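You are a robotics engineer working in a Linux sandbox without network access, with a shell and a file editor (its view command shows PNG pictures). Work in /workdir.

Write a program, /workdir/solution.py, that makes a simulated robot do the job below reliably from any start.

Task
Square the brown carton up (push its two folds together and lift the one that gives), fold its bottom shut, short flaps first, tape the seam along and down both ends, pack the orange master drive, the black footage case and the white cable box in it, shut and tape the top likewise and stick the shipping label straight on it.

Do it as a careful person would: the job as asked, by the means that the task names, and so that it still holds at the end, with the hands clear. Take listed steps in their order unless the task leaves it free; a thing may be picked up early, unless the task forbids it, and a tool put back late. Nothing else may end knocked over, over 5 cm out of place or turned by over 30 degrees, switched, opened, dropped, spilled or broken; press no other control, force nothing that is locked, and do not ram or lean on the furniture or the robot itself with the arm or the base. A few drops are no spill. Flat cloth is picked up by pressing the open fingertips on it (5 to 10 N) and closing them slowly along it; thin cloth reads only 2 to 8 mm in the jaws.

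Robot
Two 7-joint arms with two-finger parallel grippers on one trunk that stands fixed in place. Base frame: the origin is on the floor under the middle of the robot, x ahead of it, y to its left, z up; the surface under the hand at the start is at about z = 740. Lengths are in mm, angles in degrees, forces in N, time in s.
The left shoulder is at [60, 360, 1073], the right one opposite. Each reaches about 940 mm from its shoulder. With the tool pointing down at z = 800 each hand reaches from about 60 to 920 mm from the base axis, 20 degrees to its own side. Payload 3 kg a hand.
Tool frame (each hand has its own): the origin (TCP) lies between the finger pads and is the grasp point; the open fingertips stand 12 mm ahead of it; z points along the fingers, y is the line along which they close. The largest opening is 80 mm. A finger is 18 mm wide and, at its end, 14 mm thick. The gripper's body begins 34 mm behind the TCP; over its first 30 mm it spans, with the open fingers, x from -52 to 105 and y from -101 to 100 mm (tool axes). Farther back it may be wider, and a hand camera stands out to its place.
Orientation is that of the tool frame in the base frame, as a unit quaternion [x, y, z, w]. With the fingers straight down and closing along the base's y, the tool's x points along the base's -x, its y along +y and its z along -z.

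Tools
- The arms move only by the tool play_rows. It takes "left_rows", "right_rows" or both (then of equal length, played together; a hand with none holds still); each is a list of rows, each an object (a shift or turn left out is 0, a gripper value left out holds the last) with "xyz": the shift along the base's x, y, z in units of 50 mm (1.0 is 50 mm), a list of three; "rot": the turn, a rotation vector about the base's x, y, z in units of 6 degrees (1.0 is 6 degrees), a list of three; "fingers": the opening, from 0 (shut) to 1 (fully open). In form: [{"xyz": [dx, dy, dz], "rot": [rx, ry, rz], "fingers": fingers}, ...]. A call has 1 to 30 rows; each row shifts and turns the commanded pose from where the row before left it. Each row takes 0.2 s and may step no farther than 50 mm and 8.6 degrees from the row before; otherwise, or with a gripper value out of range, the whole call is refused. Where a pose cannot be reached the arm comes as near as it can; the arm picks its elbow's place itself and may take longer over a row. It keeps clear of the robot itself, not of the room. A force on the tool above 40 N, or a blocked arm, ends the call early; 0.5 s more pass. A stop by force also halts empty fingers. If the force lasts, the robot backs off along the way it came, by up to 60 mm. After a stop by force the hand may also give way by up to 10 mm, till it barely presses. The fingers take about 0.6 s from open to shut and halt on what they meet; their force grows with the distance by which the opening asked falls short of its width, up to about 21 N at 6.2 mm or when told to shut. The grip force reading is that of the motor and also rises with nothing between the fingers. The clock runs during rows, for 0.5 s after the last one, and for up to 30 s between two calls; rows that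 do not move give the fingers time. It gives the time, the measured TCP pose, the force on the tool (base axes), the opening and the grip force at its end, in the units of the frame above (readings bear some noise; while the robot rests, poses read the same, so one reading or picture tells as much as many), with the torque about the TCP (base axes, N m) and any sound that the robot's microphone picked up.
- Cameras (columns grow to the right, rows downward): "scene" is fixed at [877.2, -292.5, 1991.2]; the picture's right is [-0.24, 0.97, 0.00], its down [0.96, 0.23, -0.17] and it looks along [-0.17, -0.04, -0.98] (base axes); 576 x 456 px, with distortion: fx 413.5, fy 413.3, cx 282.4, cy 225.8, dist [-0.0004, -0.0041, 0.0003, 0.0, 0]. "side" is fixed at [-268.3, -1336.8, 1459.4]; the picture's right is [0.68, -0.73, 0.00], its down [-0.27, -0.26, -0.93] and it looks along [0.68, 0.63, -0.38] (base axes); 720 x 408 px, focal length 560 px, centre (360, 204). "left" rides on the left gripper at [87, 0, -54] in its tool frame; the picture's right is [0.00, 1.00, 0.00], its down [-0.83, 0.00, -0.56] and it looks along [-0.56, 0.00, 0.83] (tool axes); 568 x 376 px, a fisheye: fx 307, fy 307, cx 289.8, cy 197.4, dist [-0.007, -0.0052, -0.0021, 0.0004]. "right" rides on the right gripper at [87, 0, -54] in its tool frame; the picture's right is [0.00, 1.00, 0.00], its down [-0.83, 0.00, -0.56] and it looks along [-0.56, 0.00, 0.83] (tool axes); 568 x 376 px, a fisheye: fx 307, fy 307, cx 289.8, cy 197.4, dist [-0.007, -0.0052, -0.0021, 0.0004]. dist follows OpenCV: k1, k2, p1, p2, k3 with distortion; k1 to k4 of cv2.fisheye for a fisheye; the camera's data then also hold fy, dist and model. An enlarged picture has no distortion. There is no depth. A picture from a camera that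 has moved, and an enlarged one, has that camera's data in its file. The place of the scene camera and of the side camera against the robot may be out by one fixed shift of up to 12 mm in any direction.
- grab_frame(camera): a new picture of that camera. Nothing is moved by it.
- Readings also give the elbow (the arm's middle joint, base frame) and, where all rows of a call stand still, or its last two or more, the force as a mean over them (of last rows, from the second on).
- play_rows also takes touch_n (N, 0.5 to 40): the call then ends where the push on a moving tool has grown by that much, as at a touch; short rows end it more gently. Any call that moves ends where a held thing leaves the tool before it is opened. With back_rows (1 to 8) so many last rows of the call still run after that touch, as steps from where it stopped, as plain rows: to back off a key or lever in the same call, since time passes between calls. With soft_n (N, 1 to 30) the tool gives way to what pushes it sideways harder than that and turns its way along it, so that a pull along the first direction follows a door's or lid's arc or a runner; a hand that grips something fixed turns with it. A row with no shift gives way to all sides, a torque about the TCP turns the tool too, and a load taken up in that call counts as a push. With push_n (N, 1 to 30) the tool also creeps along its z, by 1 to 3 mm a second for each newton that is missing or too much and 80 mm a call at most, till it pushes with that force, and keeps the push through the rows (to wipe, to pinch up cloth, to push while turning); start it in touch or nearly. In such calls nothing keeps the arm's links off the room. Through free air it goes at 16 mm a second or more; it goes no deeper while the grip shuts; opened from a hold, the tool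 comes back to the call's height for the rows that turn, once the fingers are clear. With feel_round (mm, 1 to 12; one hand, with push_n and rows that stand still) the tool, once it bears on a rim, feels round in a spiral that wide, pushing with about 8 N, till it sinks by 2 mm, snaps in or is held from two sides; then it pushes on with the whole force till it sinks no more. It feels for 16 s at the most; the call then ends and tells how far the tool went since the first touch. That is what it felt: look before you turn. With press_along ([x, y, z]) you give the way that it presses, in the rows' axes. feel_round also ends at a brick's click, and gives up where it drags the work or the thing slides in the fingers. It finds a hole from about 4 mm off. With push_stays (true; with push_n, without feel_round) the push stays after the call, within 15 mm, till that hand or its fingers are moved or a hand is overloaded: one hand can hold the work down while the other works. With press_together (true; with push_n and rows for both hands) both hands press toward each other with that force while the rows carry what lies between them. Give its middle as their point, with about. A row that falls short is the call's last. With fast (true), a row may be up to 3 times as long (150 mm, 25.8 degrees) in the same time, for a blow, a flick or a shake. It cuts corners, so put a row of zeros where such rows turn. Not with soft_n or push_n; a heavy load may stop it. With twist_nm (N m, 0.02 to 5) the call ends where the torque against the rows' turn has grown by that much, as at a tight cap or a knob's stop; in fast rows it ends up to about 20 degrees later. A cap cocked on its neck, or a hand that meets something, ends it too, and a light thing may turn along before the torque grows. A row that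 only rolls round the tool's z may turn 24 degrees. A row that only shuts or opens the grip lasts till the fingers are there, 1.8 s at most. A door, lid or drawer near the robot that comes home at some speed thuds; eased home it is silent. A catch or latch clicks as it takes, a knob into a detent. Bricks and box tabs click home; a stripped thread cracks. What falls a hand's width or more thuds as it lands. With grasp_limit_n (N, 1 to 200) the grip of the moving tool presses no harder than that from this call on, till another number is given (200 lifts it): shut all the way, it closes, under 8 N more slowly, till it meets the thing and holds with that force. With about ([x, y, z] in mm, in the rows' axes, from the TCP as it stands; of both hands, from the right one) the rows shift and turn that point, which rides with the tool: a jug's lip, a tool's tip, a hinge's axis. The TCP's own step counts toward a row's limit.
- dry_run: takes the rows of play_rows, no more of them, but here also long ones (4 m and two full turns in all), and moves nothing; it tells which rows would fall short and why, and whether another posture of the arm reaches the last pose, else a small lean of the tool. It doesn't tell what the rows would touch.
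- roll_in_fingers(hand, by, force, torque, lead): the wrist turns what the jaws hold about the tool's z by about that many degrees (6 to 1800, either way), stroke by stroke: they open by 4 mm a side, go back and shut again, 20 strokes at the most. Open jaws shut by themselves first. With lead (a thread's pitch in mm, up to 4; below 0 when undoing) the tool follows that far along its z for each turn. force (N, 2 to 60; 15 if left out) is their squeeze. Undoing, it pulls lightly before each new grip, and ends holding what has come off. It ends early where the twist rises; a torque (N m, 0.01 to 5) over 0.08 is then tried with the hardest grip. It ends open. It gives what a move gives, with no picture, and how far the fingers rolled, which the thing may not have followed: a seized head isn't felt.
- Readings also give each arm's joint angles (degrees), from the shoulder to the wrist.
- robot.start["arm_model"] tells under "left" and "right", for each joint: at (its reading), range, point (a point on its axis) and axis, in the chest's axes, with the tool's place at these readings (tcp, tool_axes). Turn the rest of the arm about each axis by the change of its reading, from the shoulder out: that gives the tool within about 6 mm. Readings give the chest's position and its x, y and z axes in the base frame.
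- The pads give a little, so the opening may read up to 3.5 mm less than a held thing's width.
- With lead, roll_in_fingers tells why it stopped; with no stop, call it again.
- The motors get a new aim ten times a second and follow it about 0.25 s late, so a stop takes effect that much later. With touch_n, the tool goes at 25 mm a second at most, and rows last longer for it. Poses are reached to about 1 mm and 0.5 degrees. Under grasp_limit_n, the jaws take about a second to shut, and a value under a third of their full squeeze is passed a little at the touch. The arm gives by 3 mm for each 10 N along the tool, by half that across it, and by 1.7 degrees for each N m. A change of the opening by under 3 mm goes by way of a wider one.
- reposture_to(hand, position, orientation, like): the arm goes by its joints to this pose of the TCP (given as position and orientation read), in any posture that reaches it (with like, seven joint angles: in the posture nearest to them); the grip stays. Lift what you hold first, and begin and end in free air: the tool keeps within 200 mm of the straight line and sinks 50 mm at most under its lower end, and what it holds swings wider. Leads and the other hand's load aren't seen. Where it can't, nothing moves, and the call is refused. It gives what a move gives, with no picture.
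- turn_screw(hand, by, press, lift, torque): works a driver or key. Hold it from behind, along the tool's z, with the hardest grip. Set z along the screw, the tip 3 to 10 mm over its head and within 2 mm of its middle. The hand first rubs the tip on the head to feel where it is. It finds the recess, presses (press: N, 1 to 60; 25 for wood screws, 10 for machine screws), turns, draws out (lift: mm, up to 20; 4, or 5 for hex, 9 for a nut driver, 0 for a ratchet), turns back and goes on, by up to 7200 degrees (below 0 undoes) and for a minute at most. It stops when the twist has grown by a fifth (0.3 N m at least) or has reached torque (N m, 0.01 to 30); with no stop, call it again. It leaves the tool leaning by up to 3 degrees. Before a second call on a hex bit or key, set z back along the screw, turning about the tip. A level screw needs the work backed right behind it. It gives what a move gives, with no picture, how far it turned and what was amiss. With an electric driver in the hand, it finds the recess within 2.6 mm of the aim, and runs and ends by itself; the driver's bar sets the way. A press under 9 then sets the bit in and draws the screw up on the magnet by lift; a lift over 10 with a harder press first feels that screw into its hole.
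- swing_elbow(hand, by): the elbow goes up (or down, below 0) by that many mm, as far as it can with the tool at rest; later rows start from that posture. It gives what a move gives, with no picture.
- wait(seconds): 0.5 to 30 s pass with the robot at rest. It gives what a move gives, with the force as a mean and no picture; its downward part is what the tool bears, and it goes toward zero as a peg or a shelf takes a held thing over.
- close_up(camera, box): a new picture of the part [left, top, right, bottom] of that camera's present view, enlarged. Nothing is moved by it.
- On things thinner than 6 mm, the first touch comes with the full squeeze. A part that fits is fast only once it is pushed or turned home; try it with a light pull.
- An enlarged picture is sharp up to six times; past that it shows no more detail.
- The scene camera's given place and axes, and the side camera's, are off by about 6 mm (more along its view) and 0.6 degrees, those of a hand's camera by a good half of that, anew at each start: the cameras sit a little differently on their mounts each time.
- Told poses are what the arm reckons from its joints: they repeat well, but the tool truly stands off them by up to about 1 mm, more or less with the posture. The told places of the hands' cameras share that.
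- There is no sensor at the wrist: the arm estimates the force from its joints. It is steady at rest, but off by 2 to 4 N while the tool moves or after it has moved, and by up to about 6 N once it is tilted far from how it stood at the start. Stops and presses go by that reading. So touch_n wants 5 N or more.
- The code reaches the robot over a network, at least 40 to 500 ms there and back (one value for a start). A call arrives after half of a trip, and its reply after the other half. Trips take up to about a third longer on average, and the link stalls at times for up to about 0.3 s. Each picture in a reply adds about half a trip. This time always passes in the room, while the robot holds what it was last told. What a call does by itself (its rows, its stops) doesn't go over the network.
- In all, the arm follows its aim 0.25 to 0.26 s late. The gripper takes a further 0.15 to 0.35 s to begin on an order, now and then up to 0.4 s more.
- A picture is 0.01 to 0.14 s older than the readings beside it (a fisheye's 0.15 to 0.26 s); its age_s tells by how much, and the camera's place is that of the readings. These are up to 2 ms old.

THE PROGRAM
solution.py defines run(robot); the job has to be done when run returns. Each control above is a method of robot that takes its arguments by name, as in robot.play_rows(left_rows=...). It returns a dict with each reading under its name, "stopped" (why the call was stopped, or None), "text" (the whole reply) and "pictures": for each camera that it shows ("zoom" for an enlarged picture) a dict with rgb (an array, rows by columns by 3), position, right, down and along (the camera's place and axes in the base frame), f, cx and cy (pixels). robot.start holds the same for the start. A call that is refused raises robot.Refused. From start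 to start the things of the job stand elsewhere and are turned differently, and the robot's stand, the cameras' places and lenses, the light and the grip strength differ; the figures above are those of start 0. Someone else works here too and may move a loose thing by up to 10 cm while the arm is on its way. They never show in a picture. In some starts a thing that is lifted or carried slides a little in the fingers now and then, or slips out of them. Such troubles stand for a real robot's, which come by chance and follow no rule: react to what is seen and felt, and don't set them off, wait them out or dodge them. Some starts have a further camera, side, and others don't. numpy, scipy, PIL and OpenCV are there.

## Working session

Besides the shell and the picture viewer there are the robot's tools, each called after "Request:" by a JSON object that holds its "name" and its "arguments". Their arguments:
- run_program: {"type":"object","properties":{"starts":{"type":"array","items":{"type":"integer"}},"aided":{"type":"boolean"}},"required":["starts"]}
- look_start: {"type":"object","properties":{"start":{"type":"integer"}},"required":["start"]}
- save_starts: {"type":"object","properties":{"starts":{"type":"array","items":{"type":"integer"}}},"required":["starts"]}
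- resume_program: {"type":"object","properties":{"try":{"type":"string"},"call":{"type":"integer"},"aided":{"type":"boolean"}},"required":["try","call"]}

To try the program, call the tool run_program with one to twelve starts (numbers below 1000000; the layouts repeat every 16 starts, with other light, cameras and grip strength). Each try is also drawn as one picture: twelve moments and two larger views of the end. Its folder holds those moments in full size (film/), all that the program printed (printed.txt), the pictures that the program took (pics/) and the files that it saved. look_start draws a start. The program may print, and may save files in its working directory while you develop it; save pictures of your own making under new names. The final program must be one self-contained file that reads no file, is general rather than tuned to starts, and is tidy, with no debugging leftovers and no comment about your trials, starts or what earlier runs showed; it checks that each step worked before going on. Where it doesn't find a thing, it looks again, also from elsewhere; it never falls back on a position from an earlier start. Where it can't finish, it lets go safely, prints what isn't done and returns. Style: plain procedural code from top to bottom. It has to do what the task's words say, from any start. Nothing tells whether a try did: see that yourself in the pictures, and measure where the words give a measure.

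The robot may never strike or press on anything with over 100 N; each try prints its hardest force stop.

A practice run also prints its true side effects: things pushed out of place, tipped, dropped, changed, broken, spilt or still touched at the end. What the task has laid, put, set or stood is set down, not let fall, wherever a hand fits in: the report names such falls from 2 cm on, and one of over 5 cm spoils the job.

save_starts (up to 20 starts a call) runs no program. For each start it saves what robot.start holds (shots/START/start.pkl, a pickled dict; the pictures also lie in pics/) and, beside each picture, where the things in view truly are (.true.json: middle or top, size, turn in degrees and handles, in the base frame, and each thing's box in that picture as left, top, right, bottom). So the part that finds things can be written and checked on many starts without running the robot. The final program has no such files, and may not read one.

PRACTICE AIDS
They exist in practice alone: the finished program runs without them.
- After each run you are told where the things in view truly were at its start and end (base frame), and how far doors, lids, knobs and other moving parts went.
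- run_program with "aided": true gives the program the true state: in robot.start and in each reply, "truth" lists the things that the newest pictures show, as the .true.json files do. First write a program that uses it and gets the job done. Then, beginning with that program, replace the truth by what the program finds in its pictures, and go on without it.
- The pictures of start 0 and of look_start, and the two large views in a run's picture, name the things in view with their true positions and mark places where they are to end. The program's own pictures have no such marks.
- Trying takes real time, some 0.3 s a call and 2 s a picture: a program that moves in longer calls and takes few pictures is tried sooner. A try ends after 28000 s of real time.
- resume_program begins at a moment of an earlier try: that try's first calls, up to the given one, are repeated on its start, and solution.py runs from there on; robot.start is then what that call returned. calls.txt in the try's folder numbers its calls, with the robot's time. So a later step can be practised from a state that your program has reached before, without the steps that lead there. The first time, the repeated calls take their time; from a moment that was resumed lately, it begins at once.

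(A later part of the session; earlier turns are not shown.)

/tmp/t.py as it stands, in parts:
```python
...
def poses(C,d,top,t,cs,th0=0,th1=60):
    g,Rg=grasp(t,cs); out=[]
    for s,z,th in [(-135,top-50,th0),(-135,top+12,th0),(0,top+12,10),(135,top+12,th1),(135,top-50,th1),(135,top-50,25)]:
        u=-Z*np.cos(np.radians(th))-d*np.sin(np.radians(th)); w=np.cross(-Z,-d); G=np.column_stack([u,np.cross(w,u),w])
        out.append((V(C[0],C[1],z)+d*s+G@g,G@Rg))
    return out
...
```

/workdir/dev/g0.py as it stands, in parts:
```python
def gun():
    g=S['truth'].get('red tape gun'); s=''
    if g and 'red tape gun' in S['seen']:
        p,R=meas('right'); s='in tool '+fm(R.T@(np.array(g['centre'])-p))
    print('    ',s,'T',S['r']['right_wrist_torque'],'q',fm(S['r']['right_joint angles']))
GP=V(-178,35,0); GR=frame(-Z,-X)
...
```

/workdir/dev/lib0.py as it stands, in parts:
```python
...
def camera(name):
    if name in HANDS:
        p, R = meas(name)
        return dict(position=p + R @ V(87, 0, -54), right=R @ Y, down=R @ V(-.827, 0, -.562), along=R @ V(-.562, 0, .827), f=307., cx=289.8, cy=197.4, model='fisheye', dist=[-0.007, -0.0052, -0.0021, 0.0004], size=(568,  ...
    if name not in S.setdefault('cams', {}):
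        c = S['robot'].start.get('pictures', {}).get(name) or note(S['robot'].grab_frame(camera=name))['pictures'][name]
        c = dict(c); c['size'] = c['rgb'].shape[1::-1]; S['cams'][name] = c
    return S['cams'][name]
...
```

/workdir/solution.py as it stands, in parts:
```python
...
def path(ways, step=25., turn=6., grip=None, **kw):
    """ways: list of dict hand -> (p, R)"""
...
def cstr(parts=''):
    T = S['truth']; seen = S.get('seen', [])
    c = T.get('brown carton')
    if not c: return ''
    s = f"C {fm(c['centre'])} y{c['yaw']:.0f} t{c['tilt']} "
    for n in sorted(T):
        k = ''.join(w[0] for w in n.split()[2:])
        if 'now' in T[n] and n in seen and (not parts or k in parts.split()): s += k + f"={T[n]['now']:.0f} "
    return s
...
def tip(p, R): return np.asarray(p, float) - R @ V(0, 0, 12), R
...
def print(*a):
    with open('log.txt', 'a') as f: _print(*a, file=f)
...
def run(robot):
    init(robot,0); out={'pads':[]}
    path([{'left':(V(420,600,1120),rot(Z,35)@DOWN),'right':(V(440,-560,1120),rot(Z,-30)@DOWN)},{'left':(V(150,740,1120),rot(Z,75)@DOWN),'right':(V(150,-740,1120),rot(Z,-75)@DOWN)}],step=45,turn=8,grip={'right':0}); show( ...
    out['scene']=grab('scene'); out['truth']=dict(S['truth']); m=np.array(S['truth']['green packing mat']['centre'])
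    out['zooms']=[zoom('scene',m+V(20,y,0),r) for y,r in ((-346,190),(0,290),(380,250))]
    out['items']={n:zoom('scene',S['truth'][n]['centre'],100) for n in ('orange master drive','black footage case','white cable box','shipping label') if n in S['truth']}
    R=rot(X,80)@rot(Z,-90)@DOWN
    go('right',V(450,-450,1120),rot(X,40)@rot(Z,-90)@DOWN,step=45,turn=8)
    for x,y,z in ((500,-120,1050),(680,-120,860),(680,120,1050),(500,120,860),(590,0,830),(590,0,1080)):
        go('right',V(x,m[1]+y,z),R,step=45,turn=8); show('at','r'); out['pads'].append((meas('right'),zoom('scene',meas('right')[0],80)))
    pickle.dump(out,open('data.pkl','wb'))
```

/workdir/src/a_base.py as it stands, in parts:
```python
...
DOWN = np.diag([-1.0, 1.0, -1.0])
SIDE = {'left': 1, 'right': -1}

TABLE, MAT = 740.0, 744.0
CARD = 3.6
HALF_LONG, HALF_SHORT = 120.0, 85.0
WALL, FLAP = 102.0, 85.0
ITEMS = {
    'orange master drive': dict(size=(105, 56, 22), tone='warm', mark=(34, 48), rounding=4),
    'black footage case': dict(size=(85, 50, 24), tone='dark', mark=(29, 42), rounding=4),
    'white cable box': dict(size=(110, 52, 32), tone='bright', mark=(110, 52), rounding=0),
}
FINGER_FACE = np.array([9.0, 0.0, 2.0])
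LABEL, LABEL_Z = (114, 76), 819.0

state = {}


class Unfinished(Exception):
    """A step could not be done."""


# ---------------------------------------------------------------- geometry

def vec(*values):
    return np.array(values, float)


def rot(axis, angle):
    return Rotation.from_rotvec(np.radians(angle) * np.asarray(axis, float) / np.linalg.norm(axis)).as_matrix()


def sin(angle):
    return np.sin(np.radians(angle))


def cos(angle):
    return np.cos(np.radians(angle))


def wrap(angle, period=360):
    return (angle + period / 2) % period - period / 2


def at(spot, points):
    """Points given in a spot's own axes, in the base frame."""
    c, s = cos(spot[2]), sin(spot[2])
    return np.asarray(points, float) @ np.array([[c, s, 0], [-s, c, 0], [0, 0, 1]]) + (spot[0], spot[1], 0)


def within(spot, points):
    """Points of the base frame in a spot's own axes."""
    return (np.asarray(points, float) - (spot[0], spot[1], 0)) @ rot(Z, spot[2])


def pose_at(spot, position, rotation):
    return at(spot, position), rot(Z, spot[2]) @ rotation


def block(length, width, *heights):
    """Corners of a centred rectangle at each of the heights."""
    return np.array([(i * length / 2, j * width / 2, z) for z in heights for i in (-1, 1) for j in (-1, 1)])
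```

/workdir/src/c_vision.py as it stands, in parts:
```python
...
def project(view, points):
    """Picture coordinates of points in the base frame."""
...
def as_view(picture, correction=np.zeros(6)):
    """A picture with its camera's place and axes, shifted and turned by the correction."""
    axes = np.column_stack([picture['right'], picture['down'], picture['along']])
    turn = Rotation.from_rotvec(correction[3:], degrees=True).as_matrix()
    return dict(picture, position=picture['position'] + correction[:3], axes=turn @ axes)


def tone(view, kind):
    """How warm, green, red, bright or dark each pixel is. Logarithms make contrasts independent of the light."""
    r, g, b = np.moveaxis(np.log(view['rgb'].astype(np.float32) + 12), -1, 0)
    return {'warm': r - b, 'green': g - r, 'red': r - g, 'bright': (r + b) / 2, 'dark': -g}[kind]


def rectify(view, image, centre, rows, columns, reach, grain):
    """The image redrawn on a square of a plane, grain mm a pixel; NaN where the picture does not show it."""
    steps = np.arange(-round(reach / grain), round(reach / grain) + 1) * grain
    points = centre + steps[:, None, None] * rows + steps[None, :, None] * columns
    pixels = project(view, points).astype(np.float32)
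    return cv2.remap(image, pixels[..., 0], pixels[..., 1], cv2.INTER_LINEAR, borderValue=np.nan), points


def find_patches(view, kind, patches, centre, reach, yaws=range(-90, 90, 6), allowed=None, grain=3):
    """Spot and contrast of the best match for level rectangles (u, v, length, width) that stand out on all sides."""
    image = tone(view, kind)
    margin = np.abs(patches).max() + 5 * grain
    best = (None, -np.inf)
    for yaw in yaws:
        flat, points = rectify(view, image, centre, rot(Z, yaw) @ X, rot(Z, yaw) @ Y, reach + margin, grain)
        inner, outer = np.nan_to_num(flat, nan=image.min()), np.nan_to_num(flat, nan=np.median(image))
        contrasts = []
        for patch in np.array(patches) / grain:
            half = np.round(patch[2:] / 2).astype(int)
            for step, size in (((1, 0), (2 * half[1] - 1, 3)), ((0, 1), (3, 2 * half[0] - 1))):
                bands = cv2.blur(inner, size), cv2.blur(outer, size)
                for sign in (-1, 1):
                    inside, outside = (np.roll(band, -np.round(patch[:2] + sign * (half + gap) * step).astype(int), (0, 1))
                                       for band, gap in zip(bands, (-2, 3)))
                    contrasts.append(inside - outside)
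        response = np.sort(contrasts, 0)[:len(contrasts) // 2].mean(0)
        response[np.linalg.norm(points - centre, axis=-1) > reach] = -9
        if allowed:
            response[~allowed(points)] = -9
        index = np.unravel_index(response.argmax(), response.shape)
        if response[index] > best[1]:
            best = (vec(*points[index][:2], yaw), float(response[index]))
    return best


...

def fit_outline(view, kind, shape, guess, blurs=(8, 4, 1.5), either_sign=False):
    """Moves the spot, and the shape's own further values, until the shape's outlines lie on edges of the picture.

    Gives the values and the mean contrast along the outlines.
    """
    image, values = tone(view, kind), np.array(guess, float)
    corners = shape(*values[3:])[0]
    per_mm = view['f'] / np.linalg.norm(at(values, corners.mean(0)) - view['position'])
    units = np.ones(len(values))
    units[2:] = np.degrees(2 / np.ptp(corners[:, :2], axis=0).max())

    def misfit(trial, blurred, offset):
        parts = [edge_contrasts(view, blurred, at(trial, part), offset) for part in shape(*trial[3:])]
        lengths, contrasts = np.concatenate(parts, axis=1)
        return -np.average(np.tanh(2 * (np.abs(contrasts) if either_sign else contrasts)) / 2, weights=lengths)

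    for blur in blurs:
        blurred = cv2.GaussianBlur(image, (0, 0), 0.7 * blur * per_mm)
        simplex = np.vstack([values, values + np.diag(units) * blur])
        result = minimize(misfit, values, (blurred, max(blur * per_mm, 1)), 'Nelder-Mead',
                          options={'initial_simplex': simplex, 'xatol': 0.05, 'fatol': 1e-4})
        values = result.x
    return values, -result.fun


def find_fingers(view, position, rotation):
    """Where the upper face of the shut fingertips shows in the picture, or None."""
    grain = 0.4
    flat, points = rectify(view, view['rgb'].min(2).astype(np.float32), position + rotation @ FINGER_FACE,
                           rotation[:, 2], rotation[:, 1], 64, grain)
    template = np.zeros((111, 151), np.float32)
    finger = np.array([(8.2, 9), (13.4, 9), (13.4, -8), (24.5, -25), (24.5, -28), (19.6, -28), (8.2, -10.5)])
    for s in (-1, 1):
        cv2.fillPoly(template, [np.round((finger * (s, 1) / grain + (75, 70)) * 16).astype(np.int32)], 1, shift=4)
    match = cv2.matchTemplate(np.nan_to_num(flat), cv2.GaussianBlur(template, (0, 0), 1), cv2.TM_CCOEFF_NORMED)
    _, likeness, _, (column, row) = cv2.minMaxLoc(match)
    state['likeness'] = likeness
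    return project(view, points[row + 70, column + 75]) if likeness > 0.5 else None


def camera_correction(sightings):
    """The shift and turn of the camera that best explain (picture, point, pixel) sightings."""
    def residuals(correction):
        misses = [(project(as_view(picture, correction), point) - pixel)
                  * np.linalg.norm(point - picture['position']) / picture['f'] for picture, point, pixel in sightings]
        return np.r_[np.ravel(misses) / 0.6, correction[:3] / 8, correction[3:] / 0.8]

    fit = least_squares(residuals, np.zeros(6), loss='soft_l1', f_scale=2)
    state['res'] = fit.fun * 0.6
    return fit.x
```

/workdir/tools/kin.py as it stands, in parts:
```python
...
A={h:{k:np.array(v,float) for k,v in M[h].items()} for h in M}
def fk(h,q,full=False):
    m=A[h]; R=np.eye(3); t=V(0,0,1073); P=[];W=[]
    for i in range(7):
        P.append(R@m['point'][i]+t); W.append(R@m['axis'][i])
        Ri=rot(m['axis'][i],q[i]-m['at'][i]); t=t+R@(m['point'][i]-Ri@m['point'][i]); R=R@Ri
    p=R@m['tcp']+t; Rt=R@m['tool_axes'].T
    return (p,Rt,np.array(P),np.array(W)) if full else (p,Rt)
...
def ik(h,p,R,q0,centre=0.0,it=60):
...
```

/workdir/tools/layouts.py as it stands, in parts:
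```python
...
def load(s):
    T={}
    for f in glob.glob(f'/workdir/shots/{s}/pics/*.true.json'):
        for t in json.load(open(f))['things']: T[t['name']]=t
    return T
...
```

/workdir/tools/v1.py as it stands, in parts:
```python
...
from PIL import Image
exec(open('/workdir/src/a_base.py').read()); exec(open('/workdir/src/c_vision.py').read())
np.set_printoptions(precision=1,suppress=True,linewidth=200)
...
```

```bash
cd /workdir/src; python3 - <<'E'
s=open('c_vision.py').read()
s=s.replace("""        response = np.sort(contrasts, 0)[:len(contrasts) // 2].mean(0)
""","""        response = np.sort(np.reshape(contrasts, (-1, 4, *flat.shape)), 1)[:, :2].mean(1).min(0)
""")
s=s.replace("def fit_outline(view, kind, shape, guess, blurs","def fit_outline(view, kind, shape, guesses, blurs")
s=s.replace("""    image, values = tone(view, kind), np.array(guess, float)
""","""    image, guesses = tone(view, kind), np.atleast_2d(guesses).astype(float)
    values = guesses[0]
""")
s=s.replace("""        simplex = np.vstack([values, values + np.diag(units) * blur])
        result = minimize(misfit, values, (blurred, max(blur * per_mm, 1)), 'Nelder-Mead',
                          options={'initial_simplex': simplex, 'xatol': 0.05, 'fatol': 1e-4})
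        values = result.x
    return values, -result.fun
""","""        offset = max(blur * per_mm, 1)
        values = min(guesses, key=lambda guess: misfit(guess, blurred, offset))
        simplex = np.vstack([values, values + np.diag(units) * blur])
        result = minimize(misfit, values, (blurred, offset), 'Nelder-Mead',
                          options={'initial_simplex': simplex, 'xatol': 0.05, 'fatol': 1e-4})
        guesses = [result.x]
    dbg_fit(view, shape, result.x, -result.fun)  #D
    return result.x, -result.fun
""")
s=s.replace("    state['likeness'] = likeness\n","").replace("    state['res'] = fit.fun * 0.6\n","")
open('c_vision.py','w').write(s)
s=open('a_base.py').read()
a=s.index('TABLE, MAT'); b=s.index('state = {}')
s=s[:a]+'''TABLE, MAT = 740.0, 744.0
MAT_SIZE = (370, 960)

# The carton: card thickness, half its inside, half its walls' height (to the long and the short flaps' creases).
CARD = 3.6
HALF_LONG, HALF_SHORT = 120.0, 85.0
LONG_CREASE, SHORT_CREASE, FLAP = 51.0, 47.0, 85.0
FLAT_SIZE = (2 * (HALF_LONG + HALF_SHORT), 2 * (LONG_CREASE + FLAP))

# Height of the walls' middle as the carton lies on a long wall or a short one, or stands on flaps or on its bottom.
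ON_LONG_WALL = MAT + HALF_SHORT + CARD
ON_SHORT_WALL = MAT + HALF_LONG + CARD
ON_FLAPS = MAT + LONG_CREASE + FLAP
ON_BOTTOM = MAT + LONG_CREASE + CARD / 2

ITEMS = {
    'orange master drive': dict(size=(105, 56, 22), tone='warm', sticker=36),
    'black footage case': dict(size=(85, 50, 24), tone='dark', sticker=31),
    'white cable box': dict(size=(110, 52, 32), tone='bright', sticker=0),
}
LABEL_SIZE, LABEL_Z = (114, 76), 819.0
FINGER_FACE = np.array([9.0, 0.0, 2.0])

# Parts of the tape gun, seen from the point where its handle is held: x toward the roller, y toward the roll.
ROLLER, ROLL, HANDLE = np.array([[178.0, -35, 0], [73, 25, 0], [-49.5, 0, 0]])
ROLLER_RADIUS, GUN_Z = 12.0, 768.0

'''+s[b:]
open('a_base.py','w').write(s)
E
cat > b_motion.py <<'E'

# ---------------------------------------------------------------- moving

def call(control, **arguments):
    reply = getattr(state['robot'], control)(**arguments)
    if 'left_position' in reply:
        state['reply'] = reply
    state['heard'] += str(reply.get('heard', ''))
    dbg_reply(control, reply)  #D
    return reply


def require(condition, trouble):
    if not condition:
        raise Unfinished(trouble)


def measured(hand):
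    reply = state['reply']
    return vec(*reply[hand + '_position']), Rotation.from_quat(reply[hand + '_orientation']).as_matrix()


def force(hand):
    return vec(*state['reply'][hand + '_wrist_force'])


def opening(hand):
    return state['reply'][hand + '_opening']


def moved(pose, offset):
    return pose[0] + offset, pose[1]


def raised(poses, height):
    return {hand: moved(pose, height * Z) for hand, pose in poses.items()}


def move(*ways, step=40, turn=8, grip=None, may_stop=False, **options):
    """Takes the hands through the ways, each a pose for every moving hand. Tells whether they got to the end."""
    hands = list(ways[0])
    track = {hand: [state['aim'][hand]] for hand in hands}
    rows = {hand: [] for hand in hands}
    for way in ways:
        legs = {hand: (way[hand][0] - track[hand][-1][0],
                       Rotation.from_matrix(way[hand][1] @ track[hand][-1][1].T).as_rotvec(degrees=True))
                for hand in hands}
        count = max(1, *(int(np.ceil(max(np.linalg.norm(d) / step, np.linalg.norm(w) / turn))) for d, w in legs.values()))
        for hand, (distance, angle) in legs.items():
            row = {'xyz': (distance / count / 50).tolist(), 'rot': (angle / count / 6).tolist()}
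            if grip is not None:
                row['fingers'] = (grip[hand] if isinstance(grip, dict) else grip) / 80
            rows[hand] += [row] * count
            twist = Rotation.from_rotvec(angle / count, degrees=True).as_matrix()
            for _ in range(count):
                position, rotation = track[hand][-1]
                track[hand].append((position + distance / count, twist @ rotation))
    total = len(rows[hands[0]])
    for first in range(0, total, 30):
        reply = call('play_rows', **{hand + '_rows': rows[hand][first:first + 30] for hand in hands}, **options)
        trouble = reply['stopped'] or next((key for key in reply if 'out of reach' in key), None)
        for hand in hands:
            state['aim'][hand] = measured(hand) if trouble else track[hand][min(first + 30, total)]
        if trouble:
            require(may_stop, trouble)
            return False
    return True


def go(hand, *poses, **options):
    return move(*({hand: pose} for pose in poses), **options)


def shift(hand, offset, **options):
    return go(hand, moved(state['aim'][hand], offset), **options)


def fingers(width, *hands, **options):
    return move({hand: state['aim'][hand] for hand in hands}, grip=width, **options)


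def touch(hand, offset, step=1.0, push=6):
    """Creeps by the offset at most. Tells whether the hand met something."""
    return not shift(hand, offset, step=step, touch_n=push, may_stop=True)


def reposture(hand, pose, like):
    reply = call('reposture_to', hand=hand, position=pose[0].tolist(), like=list(like),
                 orientation=Rotation.from_matrix(pose[1]).as_quat().tolist())
    state['aim'][hand] = measured(hand) if reply['stopped'] else pose
    require(not reply['stopped'], reply['stopped'])


def gate(*hands):
    """High poses beside the work, on the way to and from the parking places."""
    return {hand: (vec(440, SIDE[hand] * 540, 1120), rot(Z, SIDE[hand] * 25) @ DOWN) for hand in hands}


def park():
    """Takes both arms out of the scene camera's sight, and into the posture that all steps begin with."""
    places = {hand: (vec(150, s * 740, 1120), rot(Z, s * 75) @ DOWN) for hand, s in SIDE.items()}
    places = {hand: pose for hand, pose in places.items() if np.linalg.norm(state['aim'][hand][0] - pose[0]) > 1}
    if places:
        move(gate(*places), places, step=49, may_stop=True)
    for hand, pose in places.items():
        reposture(hand, pose, (SIDE[hand] * 76, -25, 0, 140, 0, 65, 0))

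E
cat > d_find.py <<'E'


# ---------------------------------------------------------------- finding things

def overview():
    state['overview'] = as_view(call('grab_frame', camera='scene')['pictures']['scene'], state['correction'])
    return state['overview']


def close_picture(point, radius):
    """An enlarged picture of what lies within the radius of the point, from the scene camera."""
    view = state['overview']
    size = vec(*view['rgb'].shape[1::-1])
    half = size / 2 * min(1, 2 * view['f'] * radius / np.linalg.norm(point - view['position']) / size.min())
    middle = np.clip(project(view, point), half, size - half)
    return call('close_up', camera='scene', box=[int(v) for v in (*(middle - half), *(middle + half))])['pictures']['zoom']


def close_view(point, radius):
    return as_view(close_picture(point, radius), state['correction'])


def hand_view(hand):
    return as_view(call('grab_frame', camera=hand)['pictures'][hand])


def find_mat():
    view = overview()
    spot, contrast = find_patches(view, 'green', [(0, 0, *MAT_SIZE)], vec(600, -200, MAT), 400, range(-12, 13, 2), grain=8)
    require(contrast > 0.06, 'the packing mat is not to be seen')
    state['mat'] = fit_outline(view, 'green', lambda: [block(*MAT_SIZE, MAT)], spot, (8, 4))[0]


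def calibrate():
    """Shows the scene camera the right hand's fingertips in several places, and corrects the camera's pose."""
    rotation = rot(X, 80) @ rot(Z, -90) @ DOWN
    move(gate('right'), {'right': (vec(450, -450, 1120), rot(X, 40) @ rot(Z, -90) @ DOWN)}, step=49, grip=0)
    sightings = []
    for x, y, z in ((500, -120, 1050), (680, -120, 900), (680, 120, 1050), (500, 120, 880), (590, 0, 860), (590, 0, 1080)):
        go('right', (vec(x, state['mat'][1] + y, z), rotation), step=49, may_stop=True)
        position, held = measured('right')
        picture = close_picture(position, 80)
        pixel = find_fingers(as_view(picture), position, held)
        if pixel is not None:
            sightings.append((picture, position + held @ FINGER_FACE, pixel))
    require(len(sightings) >= 4, 'the scene camera does not show the fingers')
    state['correction'] = camera_correction(sightings)


def find_label(view):
    spot, contrast = find_patches(view, 'bright', [(0, 0, *LABEL_SIZE)], at(state['mat'], (90, 310, LABEL_Z)), 130,
                                  range(-40, 41, 5))
    require(contrast > 0.35, 'the label is not to be seen')
    view = close_view(at(spot, (0, 0, LABEL_Z)), 100)
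    state['label'] = fit_outline(view, 'bright', lambda: [block(*LABEL_SIZE, LABEL_Z)], spot, (4, 1.5))[0]


def gun_shape():
    hub = [ROLL + (37 * cos(angle), 37 * sin(angle), GUN_Z + 24) for angle in range(0, 360, 20)]
    return [HANDLE + block(131, 24, GUN_Z - 13, GUN_Z + 9), np.array(hub)]


def find_gun(view):
    handle, contrast = find_patches(view, 'red', [(0, 0, 131, 27)], at(state['mat'], (0, -280, GUN_Z)), 330,
                                    allowed=on_table)
    require(contrast > 0.3, 'the tape gun is not to be seen')
    guesses = [(*at((*handle[:2], handle[2] + yaw), -HANDLE)[:2], handle[2] + yaw) for yaw in (-4, 0, 4, 176, 180, 184)]
    spot, contrast = fit_outline(close_view(at(handle, (0, 0, GUN_Z)), 190), 'red', gun_shape, guesses, (6, 3, 1.5))
    require(contrast > 0.17, 'the tape gun does not lie on its side')
    state['gun'] = vec(*spot[:2], wrap(spot[2]))


def on_table(points):
    return within(state['mat'], points)[..., 0] > -MAT_SIZE[0] / 2 - 10


def ground(spot):
    """Height of what an item lies on: the mat, the table, or the edge between them."""
    inside = np.min(np.divide(MAT_SIZE, 2) - np.abs(within(state['mat'], (*spot[:2], 0))[:2]))
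    return np.interp(inside, (-45, 15), (TABLE, MAT))


def search_item(name, view, centre, reach, allowed=None):
    """Rough spot and contrast of an item; one with a sticker shows as two patches, one at each end."""
    item = ITEMS[name]
    (length, width, height), sticker = item['size'], item['sticker']
    ends = [(s * (length + sticker) / 4, 0, (length - sticker) / 2, width) for s in (-1, 1)]
    return find_patches(view, item['tone'], ends if sticker else [(0, 0, length, width)], centre + (height - 4) * Z, reach,
                        allowed=allowed)


def fit_item(name, view, spot, base):
    item = ITEMS[name]
    length, width, height = item['size']
    if item['sticker']:
        parts = [np.vstack([block(length, width, base + 4, base + height - 4), block(length - 8, width - 8, base, base + height)])]
    else:
        parts = [block(length, width, base, base + height), block(length, width, base + height)]
    return fit_outline(view, item['tone'], lambda: parts, spot, (5, 2.5, 1), either_sign=not item['sticker'])


def find_item(name, view):
    def allowed(points):
        return on_table(points) & (np.abs(within(state['label'], points)[..., :2] - (26, 0)).max(-1) > 70)

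    spot, contrast = search_item(name, view, at(state['mat'], (0, 330, MAT)), 480, allowed)
    dbg('item', name, spot, round(contrast, 2))  #D
    require(contrast > 0.2, f'the {name} is not to be seen')
    view = close_view(at(spot, (0, 0, MAT + 12)), 100)
    state['items'][name] = fit_item(name, view, spot, ground(spot))[0]


def survey():
    """Finds the label, the tape gun and the items that are still to be packed."""
    park()
    view = overview()
    find_label(view)
    find_gun(view)
    for name in state['items']:
        find_item(name, view)


def flat_shape():
    return [block(*FLAT_SIZE, MAT + 1, MAT + 12)]


def lying_shape(angle):
    """The opened carton on a long wall, its short walls at the angle; the spot is the middle of the lower wall."""
    floor = block(2 * HALF_LONG + CARD, FLAT_SIZE[1], MAT + 1)
    return [np.vstack([floor, floor + vec(cos(angle), 0, sin(angle)) * 2 * HALF_SHORT + 5 * Z])]


def standing_shape(middle, short=0, long=0):
    """The carton with its walls' middle at that height and its upper flaps folded in by these angles."""
    length, width = 2 * (HALF_LONG + CARD), 2 * (HALF_SHORT + CARD)
    corners = np.vstack([
        block(length - 2, width - 2, MAT + 1, middle + SHORT_CREASE),
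        block(length - 2 * FLAP * sin(short), width - 14, middle + SHORT_CREASE + FLAP * cos(short)),
        block(length - 12, width - 2 * FLAP * sin(long), middle + LONG_CREASE + FLAP * cos(long)),
        block(length - 12, width, middle + LONG_CREASE)])
    return lambda skew: [corners + np.outer(corners[:, 1] * sin(skew), X)]


def upended_shape():
    """The carton on a short wall, its shut bottom ahead."""
    return [block(2 * LONG_CREASE + FLAP + 2, 2 * (HALF_SHORT + CARD) - 2, MAT + 2, 2 * ON_SHORT_WALL - MAT - 2) - (FLAP / 2 - 1) * X]


def find_flat_carton():
    """The flat carton's spot; its x runs from the upper short wall to the upper long one."""
    spot, contrast = find_patches(overview(), 'warm', [(0, 0, *FLAT_SIZE)], at(state['mat'], (0, 0, MAT + 10)), 300,
                                  range(-90, 90, 3), grain=6)
    require(contrast > 0.2, 'the flat carton is not to be seen')
    view = close_view(at(spot, (0, 0, MAT)), 270)
    spot = fit_outline(view, 'warm', flat_shape, spot, (8, 4, 2))[0]
    slots = []
    for side in (-1, 1):
        u, v = np.meshgrid(side * (HALF_LONG - HALF_SHORT) + np.arange(-12, 13), np.r_[-125:-60:3, 62:125:3])
        pixels = project(view, at(spot, np.stack([u, v, np.full_like(u, MAT + 11)], -1)))
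        profile = map_coordinates(tone(view, 'dark'), pixels.T[::-1], order=1).mean(1)
        slots.append(profile.max() - np.median(profile))
    dbg('flat', spot, np.multiply(slots, 100))  #D
    return vec(*spot[:2], wrap(spot[2] + 90 + (0 if slots[0] > slots[1] else 180)) - 90)


def find_carton(shape, *values):
    """Parks the arms and finds the carton near where it was left. Gives the fitted further values of its shape."""
    park()
    guess = np.r_[state['carton'], values]
    for radius, offsets, yaws, blurs in ((260, [0], [0], (12, 5, 1.5)), (400, range(-120, 121, 20), range(-30, 31, 10), (12, 5, 2))):
        guesses = [guess + np.r_[x, y, yaw, np.zeros(len(values))] for x in offsets for y in offsets for yaw in yaws]
        fit, contrast = fit_outline(close_view(at(guess, (0, 0, ON_FLAPS)), radius), 'warm', shape, guesses, blurs)
        dbg_carton(fit, contrast)  #D
        if contrast > 0.15:
            state['carton'] = fit[:3]
            return fit[3:]
    raise Unfinished('the carton does not stand as it should')


# ---------------------------------------------------------------- room to work

def obstacles(without=None):
    """What stands on the table, each as (spot, length, width, top)."""
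    label, gun = state['label'], state['gun']
    found = [(label, *LABEL_SIZE, LABEL_Z), ((*at(label, (26, 0, 0))[:2], label[2]), 120, 120, LABEL_Z),
             ((*at(gun, ROLL)[:2], gun[2]), 100, 108, GUN_Z + 24), ((*at(gun, (40, -15, 0))[:2], gun[2]), 310, 60, GUN_Z + 24)]
    return found + [(spot, *ITEMS[name]['size'][:2], MAT + ITEMS[name]['size'][2])
                    for name, spot in state['items'].items() if name != without]


def clearance(points, blocks):
    """The least distance of the points from the blocks; below zero if one lies inside."""
    least = np.inf
    for spot, length, width, top in blocks:
        outside = np.abs(within(spot, points)) - (length / 2, width / 2, top)
        least = min(least, np.min(np.linalg.norm(np.maximum(outside, 0), axis=-1) + np.minimum(outside.max(-1), 0)))
    return least


def hand_points(pose, width):
    """Points on the outside of a hand whose fingers are that far apart."""
    points = [(x, s * (width / 2 + y), z) for x in (-10, 10) for s in (-1, 1) for y, z in ((0, 12), (14, 12), (25, -25))]
    points += [(s * x, y, z) for s in (-1, 1) for y in range(-100, 101, 20) for x, z in ((20, -34), (30, -108))]
    points += [(x, y, z) for y in (-15, 15) for x, z in ((-52, -40), (60, -60), (99, -46), (112, -62))]
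    points += [(r * cos(angle), r * sin(angle), z) for r, z in ((55, -150), (110, -190)) for angle in range(0, 360, 30)]
    return pose[0] + np.array(points) @ pose[1].T


def rim_points(spot, length, width):
    """Points round the foot of a rectangle."""
    along = np.linspace(-0.5, 0.5, 9)
    return at(spot, [(u * length, v * width, MAT) for u in along for v in along if max(abs(u), abs(v)) == 0.5])

E
```

```text
(no output)
```

```bash
cd /workdir/src; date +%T; wc -l *; cat > e_carton.py <<'E'

# ---------------------------------------------------------------- squaring the carton up

def work_spot():
    """Where on the mat both arms reach the carton well, its seam pointing at the right shoulder."""
    x, y = state['mat'][:2]
    x, y = np.clip(595, x - 85, x + 70), np.clip(-270, y - 20, y + 25)
    return vec(x, y, np.degrees(np.arctan2(y - SHOULDER['right'][1], x - SHOULDER['right'][0])))


def lengthwise():
    """The carton's spot with x along its long walls, away from the robot."""
    return vec(*state['carton'][:2], wrap(state['carton'][2], 180))


def crosswise():
    """The carton's spot with x along its short walls, away from the robot."""
    return vec(*state['carton'][:2], wrap(state['carton'][2] + 90, 180))


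def by_tips(position, rotation):
    """The pose that has the fingertips at the position."""
    return position - 12 * rotation[:, 2], rotation


def check_undisturbed(spot, radius):
    """Raises if, since the last overview, mat has come bare near the spot: something has been moved."""
    before, now = (rectify(view, tone(view, 'green'), at(spot, MAT * Z), X, Y, radius, 4)[0]
                   for view in (state['overview'], overview()))
    greens = [np.nanpercentile(image, 90) for image in (before, now)]
    bared = cv2.erode(((before < greens[0] - 0.4) & (now > greens[1] - 0.12)).astype(np.uint8), np.ones((2, 2)))
    dbg('bared', bared.sum(), np.multiply(greens, 100))  #D
    require(bared.sum() < 25, 'something was moved meanwhile')


def flat_route():
    """Spots on the flat carton's way to the middle of the mat: first off its neighbours, then round."""
    start, mat = state['carton'], state['mat']
    end = vec(*at(mat, (-20, -6, 0))[:2], mat[2] - 90)
    if np.all(np.abs(end - start) < (25, 10, 4)):
        return [start]
    middle = vec((start[0] + end[0]) / 2, end[1] - 8, start[2])
    return [start, *np.linspace(middle, end, 9)]


def drag_flat_carton(route):
    """Presses the flat carton with both hands and slides it along the route."""
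    line = rot(Z, -(route[0][2] + route[-1][2]) / 2) @ Y

    def hands(spot, heights):
        yaw = (spot[2] - (route[0][2] + route[-1][2]) / 2) / 2
        return {hand: by_tips(at(spot, 105 * s * line + heights[hand] * Z), rot(Z, yaw) @ rot(X, -12 * s) @ rot(Z, -90 * s) @ DOWN)
                for hand, s in SIDE.items()}

    heights = dict.fromkeys(SIDE, MAT + 22)
    move(gate(*SIDE), raised(hands(route[0], heights), 200), raised(hands(route[0], heights), 30), grip=20)
    check_undisturbed(route[0], 280)
    move(hands(route[0], heights), step=10)
    for hand in SIDE:
        require(touch(hand, -22 * Z), 'the flat carton was not felt')
        heights[hand] = measured(hand)[0][2] - 14
    move(*(hands(spot, heights) for spot in route), step=12)
    note('dragged')  #D
    move(raised(hands(route[-1], heights), 200))


def fold_hands(angle, squeeze, slide=0, tip=1.6, lean=8, press=0, lift=None):
    """The hands on the two folds, with the lower short wall raised to the angle and the lower long wall to tip."""
    hinge = vec(-25, HALF_SHORT - HALF_LONG + slide, MAT)
    left = hinge + 2 * HALF_LONG * vec(0, cos(tip), sin(tip)) + (0, -squeeze, -2.6)
    right = hinge + (2 * HALF_SHORT - press) * vec(0, -cos(angle), sin(angle)) + (0, squeeze, 4.2)
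    stop, hook = rot(X, -lean) @ rot(Z, -90) @ DOWN, rot(X, 10.4 + tip) @ DOWN
    return {'left': pose_at(crosswise(), left - stop @ (-9, 0, 11), stop),
            'right': pose_at(crosswise(), right - hook @ (0, -10, 8), hook)}


def open_carton():
    """Pushes the two folds together, lifts the one that gives, and bends the corners past square so that they stay."""
    lifts = dict.fromkeys(SIDE, 0.0)

    def hands(*arguments, **named):
        return {hand: moved(pose, lifts[hand] * Z) for hand, pose in fold_hands(*arguments, **named).items()}

    beside = hands(1.6, -7)
    move(gate(*SIDE), raised(beside, 200), raised(beside, 40), grip={'left': 0, 'right': 20})
    check_undisturbed(state['carton'], 280)
    move(raised(beside, 5), step=10)
    for hand in SIDE:
        touch(hand, -9 * Z, step=0.6, push=5)
        lifts[hand] = np.clip(measured(hand)[0][2] + 0.6 - beside[hand][0][2], -2, 1.5)
    note(f'touched {fm(list(lifts.values()), 1)}')  #D
    move(hands(1.6, -7), hands(1.6, 0), hands(2, 8), step=1.5)
    note('pushed')  #D
    move(*(hands(*stage) for stage in ((4, 8), (6, 7), (10, 5), (16, 3), (25, 1.5), (40, 0.5), (55, 0.5))), step=5)
    note('55')  #D
    free = force('right')[2]
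    stages = ((56, 2, 15), (62, 6, 25), (72, 10, 36), (82, 12, 44), (88, 12, 46))
    move(*(hands(angle, 0.5, -110, tip, lean) for angle, tip, lean in stages), step=7, turn=3)
    move(hands(88, 0.5, -110, 12, 46, 2), hands(88, 0.5, -110, 8, 42, 2), hands(88, 0.5, -110, 8, 42, 2), step=4)
    note('88')  #D
    upright = force('right')[2] - free > 3
    shift('left', 15 * Y, step=3)
    shift('left', vec(-40, 60, 200))
    require(upright, 'the carton did not open')
    bends = ((95, 1), (108, 0.5), (120, 0), (130, 0), (115, 0), (100, 0), (85, 0), (100, 0), (115, 0), (130, 0))
    returns = [(angle, -1) for angle in range(118, 60, -12)]
    go('right', *(hands(angle, 0, -110, 0, press=press)['right'] for angle, press in bends), step=7)
    note('130')  #D
    go('right', *(hands(angle, 0, -110, 0, press=press)['right'] for angle, press in returns), step=8)
    shift('right', vec(0, -30, 10), step=5)
    shift('right', 120 * Z)
    state['carton'] = vec(*at(crosswise(), (0, HALF_SHORT - 110, 0))[:2], state['carton'][2])


def square_up():
    for _ in range(4):
        survey()
        state['carton'] = find_flat_carton()
        route = flat_route()
        fold = (*at(route[-1], (-FLAT_SIZE[0] / 2 - 16, -25, 0))[:2], route[-1][2])
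        if make_room([(spot, *FLAT_SIZE, MAT + 13) for spot in route[1:]] + [(fold, 30, 48, MAT + 13)]):
            continue
        if len(route) == 1:
            open_carton()
            return
        drag_flat_carton(route)
    raise Unfinished('the flat carton could not be laid ready')


# ---------------------------------------------------------------- turning the carton

def roll(start, end, half_gap, heights, pitch, hold):
    """Squeezes the carton between both hands and turns it a quarter forward while it goes from spot to spot.

    heights are those of the walls' middle before, during and after; hold is where the hands bear on the walls.
    """
    def hands(part, height, gap):
        turn = rot(Y, 90 * part)
        return {hand: pose_at(start + (end - start) * part, height * Z + turn @ (hold + s * (half_gap + CARD + 14.7 + gap) * Y),
                              turn @ rot(Y, pitch) @ rot(X, -65 * s) @ rot(Z, 90 * s) @ DOWN) for hand, s in SIDE.items()}

    before, during, after = heights
    if measured('left')[0][1] > 600:
        outside = hands(0, 1060, 120)
        move(gate(*SIDE), step=49, grip=80)
        reposture('left', outside['left'], (25, 35, 10, 100, 90, 45, 5))
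        reposture('right', outside['right'], (-12, 30, -17, 110, 60, 92, -10))
    move(hands(0, before + 90, 45), hands(0, before, 35), hands(0, before, 10), step=25)
    free = force('left') - force('right')
    note('beside', q=True)  #D
    move(hands(0, before, -3.5), step=3)
    note('squeezed')  #D
    move(hands(0, before + 25, -3.5), hands(0.25, during, -3.5), hands(0.5, during, -3.5), hands(0.75, during, -3.5),
         hands(1, after + 25, -3.5), hands(1, after + 6, -3.5), step=12, turn=4)
    note('rolled', q=True)  #D
    held = (force('left') - force('right') - free)[1] > 4
    move(hands(1, after, -3.5), hands(1, after, 8), step=3)
    move(hands(1, after, 35), hands(1, after + 90, 45), step=20)
    state['carton'] = vec(*end[:2], state['carton'][2] + end[2] - start[2])
    require(held, 'the carton slipped from between the hands')


def leave_sideways():
    """Takes both hands from the carton's sides up past its flaps."""
    move({hand: (vec(*state['aim'][hand][0][:2], 1060) + 70 * s * Y, state['aim'][hand][1]) for hand, s in SIDE.items()})


def stand_bottom_up():
    angle, = find_carton(lying_shape, 70)
    require(angle > 50, 'the carton fell flat again')
    start = vec(*at(state['carton'], (HALF_SHORT * cos(angle), 0, 0))[:2], crosswise()[2])
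    roll(start, work_spot(), HALF_LONG, (ON_LONG_WALL - 2, 930, ON_FLAPS), -45, 30 * Z)
    leave_sideways()


def turn_over():
    find_carton(standing_shape(ON_FLAPS, 90, 90), 0)
    roll(lengthwise(), work_spot() + (25, 0, 0), HALF_SHORT, (ON_FLAPS, 945, ON_SHORT_WALL), -45, 0 * Z)
    roll(lengthwise(), work_spot(), HALF_SHORT, (ON_SHORT_WALL, 895, ON_BOTTOM), -80, -30 * X)
    leave_sideways()


def slide_carton(middle, target):
    """Pinches an upright long flap and leads the carton to the target spot."""
    start = vec(*state['carton'][:2], wrap(state['carton'][2] + 35, 180) - 35)
    edge = middle + LONG_CREASE + FLAP

    def pinch(spot, height):
        return pose_at(spot, (0, -HALF_SHORT - CARD / 2, edge + height), DOWN)

    move(gate('right'), {'right': pinch(start, 60)}, step=49, grip=50)
    go('right', pinch(start, -20), step=15)
    fingers(0, 'right')
    note('pinched', 'r')  #D
    require(1 < opening('right') < 8, 'the flap is not between the fingers')
    go('right', *(pinch(spot, -19) for spot in np.linspace(start, target, 9)), step=12, turn=5)
    note('slid', 'r')  #D
    fingers(50, 'right')
    go('right', pinch(target, 60))
    state['carton'] = np.array(target)


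# ---------------------------------------------------------------- folding

def flap_point(side, half, crease, angle, radius, gap):
    """A point off the outer face of a flap that is folded in by the angle, and that face's normal."""
    normal = vec(0, side * cos(angle), sin(angle))
    return vec(0, side * (half - radius * sin(angle)), crease + radius * cos(angle)) + normal * (CARD + gap), normal


def fold_short_flaps(middle, pinch, times):
    """Folds both short flaps in at once, and on past level by closing the fingers, so that they stay down."""
    spot = crosswise()

    def hands(angle, radius, gap=-2):
        poses = {}
        for hand, s in SIDE.items():
            rotation = rot(X, -15 * s) @ DOWN
            point, normal = flap_point(s, HALF_LONG, middle + SHORT_CREASE, angle, radius, gap)
            corner = min((rotation @ (0, -s * y, 12) for y in (40, 54)), key=normal.dot)
            poses[hand] = pose_at(spot, point + 29 * X - corner, rotation)
        return poses

    move(gate(*SIDE), raised(hands(0, 62, 20), 90), step=49, grip=80)
    move(hands(0, 62, 15), step=20)
    move(*(hands(angle, 62) for angle in (0, 20, 40, 60, 74)), step=8)
    for _ in range(times):
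        move(*(hands(angle, 50) for angle in (90, 110, 125)), step=8)
        fingers(pinch, *SIDE)
        note('bent')  #D
        fingers(80, *SIDE)
        move(*(hands(angle, 50, 0) for angle in (110, 90, 72)), step=8)
    move(raised(hands(72, 50, 0), 40), step=15)
    leave_sideways()


def fold_long_flaps(middle):
    """Folds both long flaps shut at once, a few times over to weaken their creases."""
    spot = lengthwise()

    def hands(angle, radius=62, gap=-3):
        poses = {}
        for hand, s in SIDE.items():
            rotation = rot(X, -30 * s) @ rot(Z, -90 * s) @ DOWN
            point, normal = flap_point(s, HALF_SHORT, middle + LONG_CREASE, angle, radius, gap)
            poses[hand] = pose_at(spot, *by_tips(point + normal * 9 * abs(normal @ rotation[:, 0]), rotation))
        return poses

    move(gate(*SIDE), raised(hands(0, gap=30), 90), step=49, grip=80)
    move(hands(0, gap=20), step=20)
    note('long', q=True)  #D
    move(hands(0, 65), hands(20, 65), step=5)
    note('20')  #D
    for _ in range(3):
        move(*(hands(angle) for angle in (40, 60, 75, 90)), step=7)
        note('90')  #D
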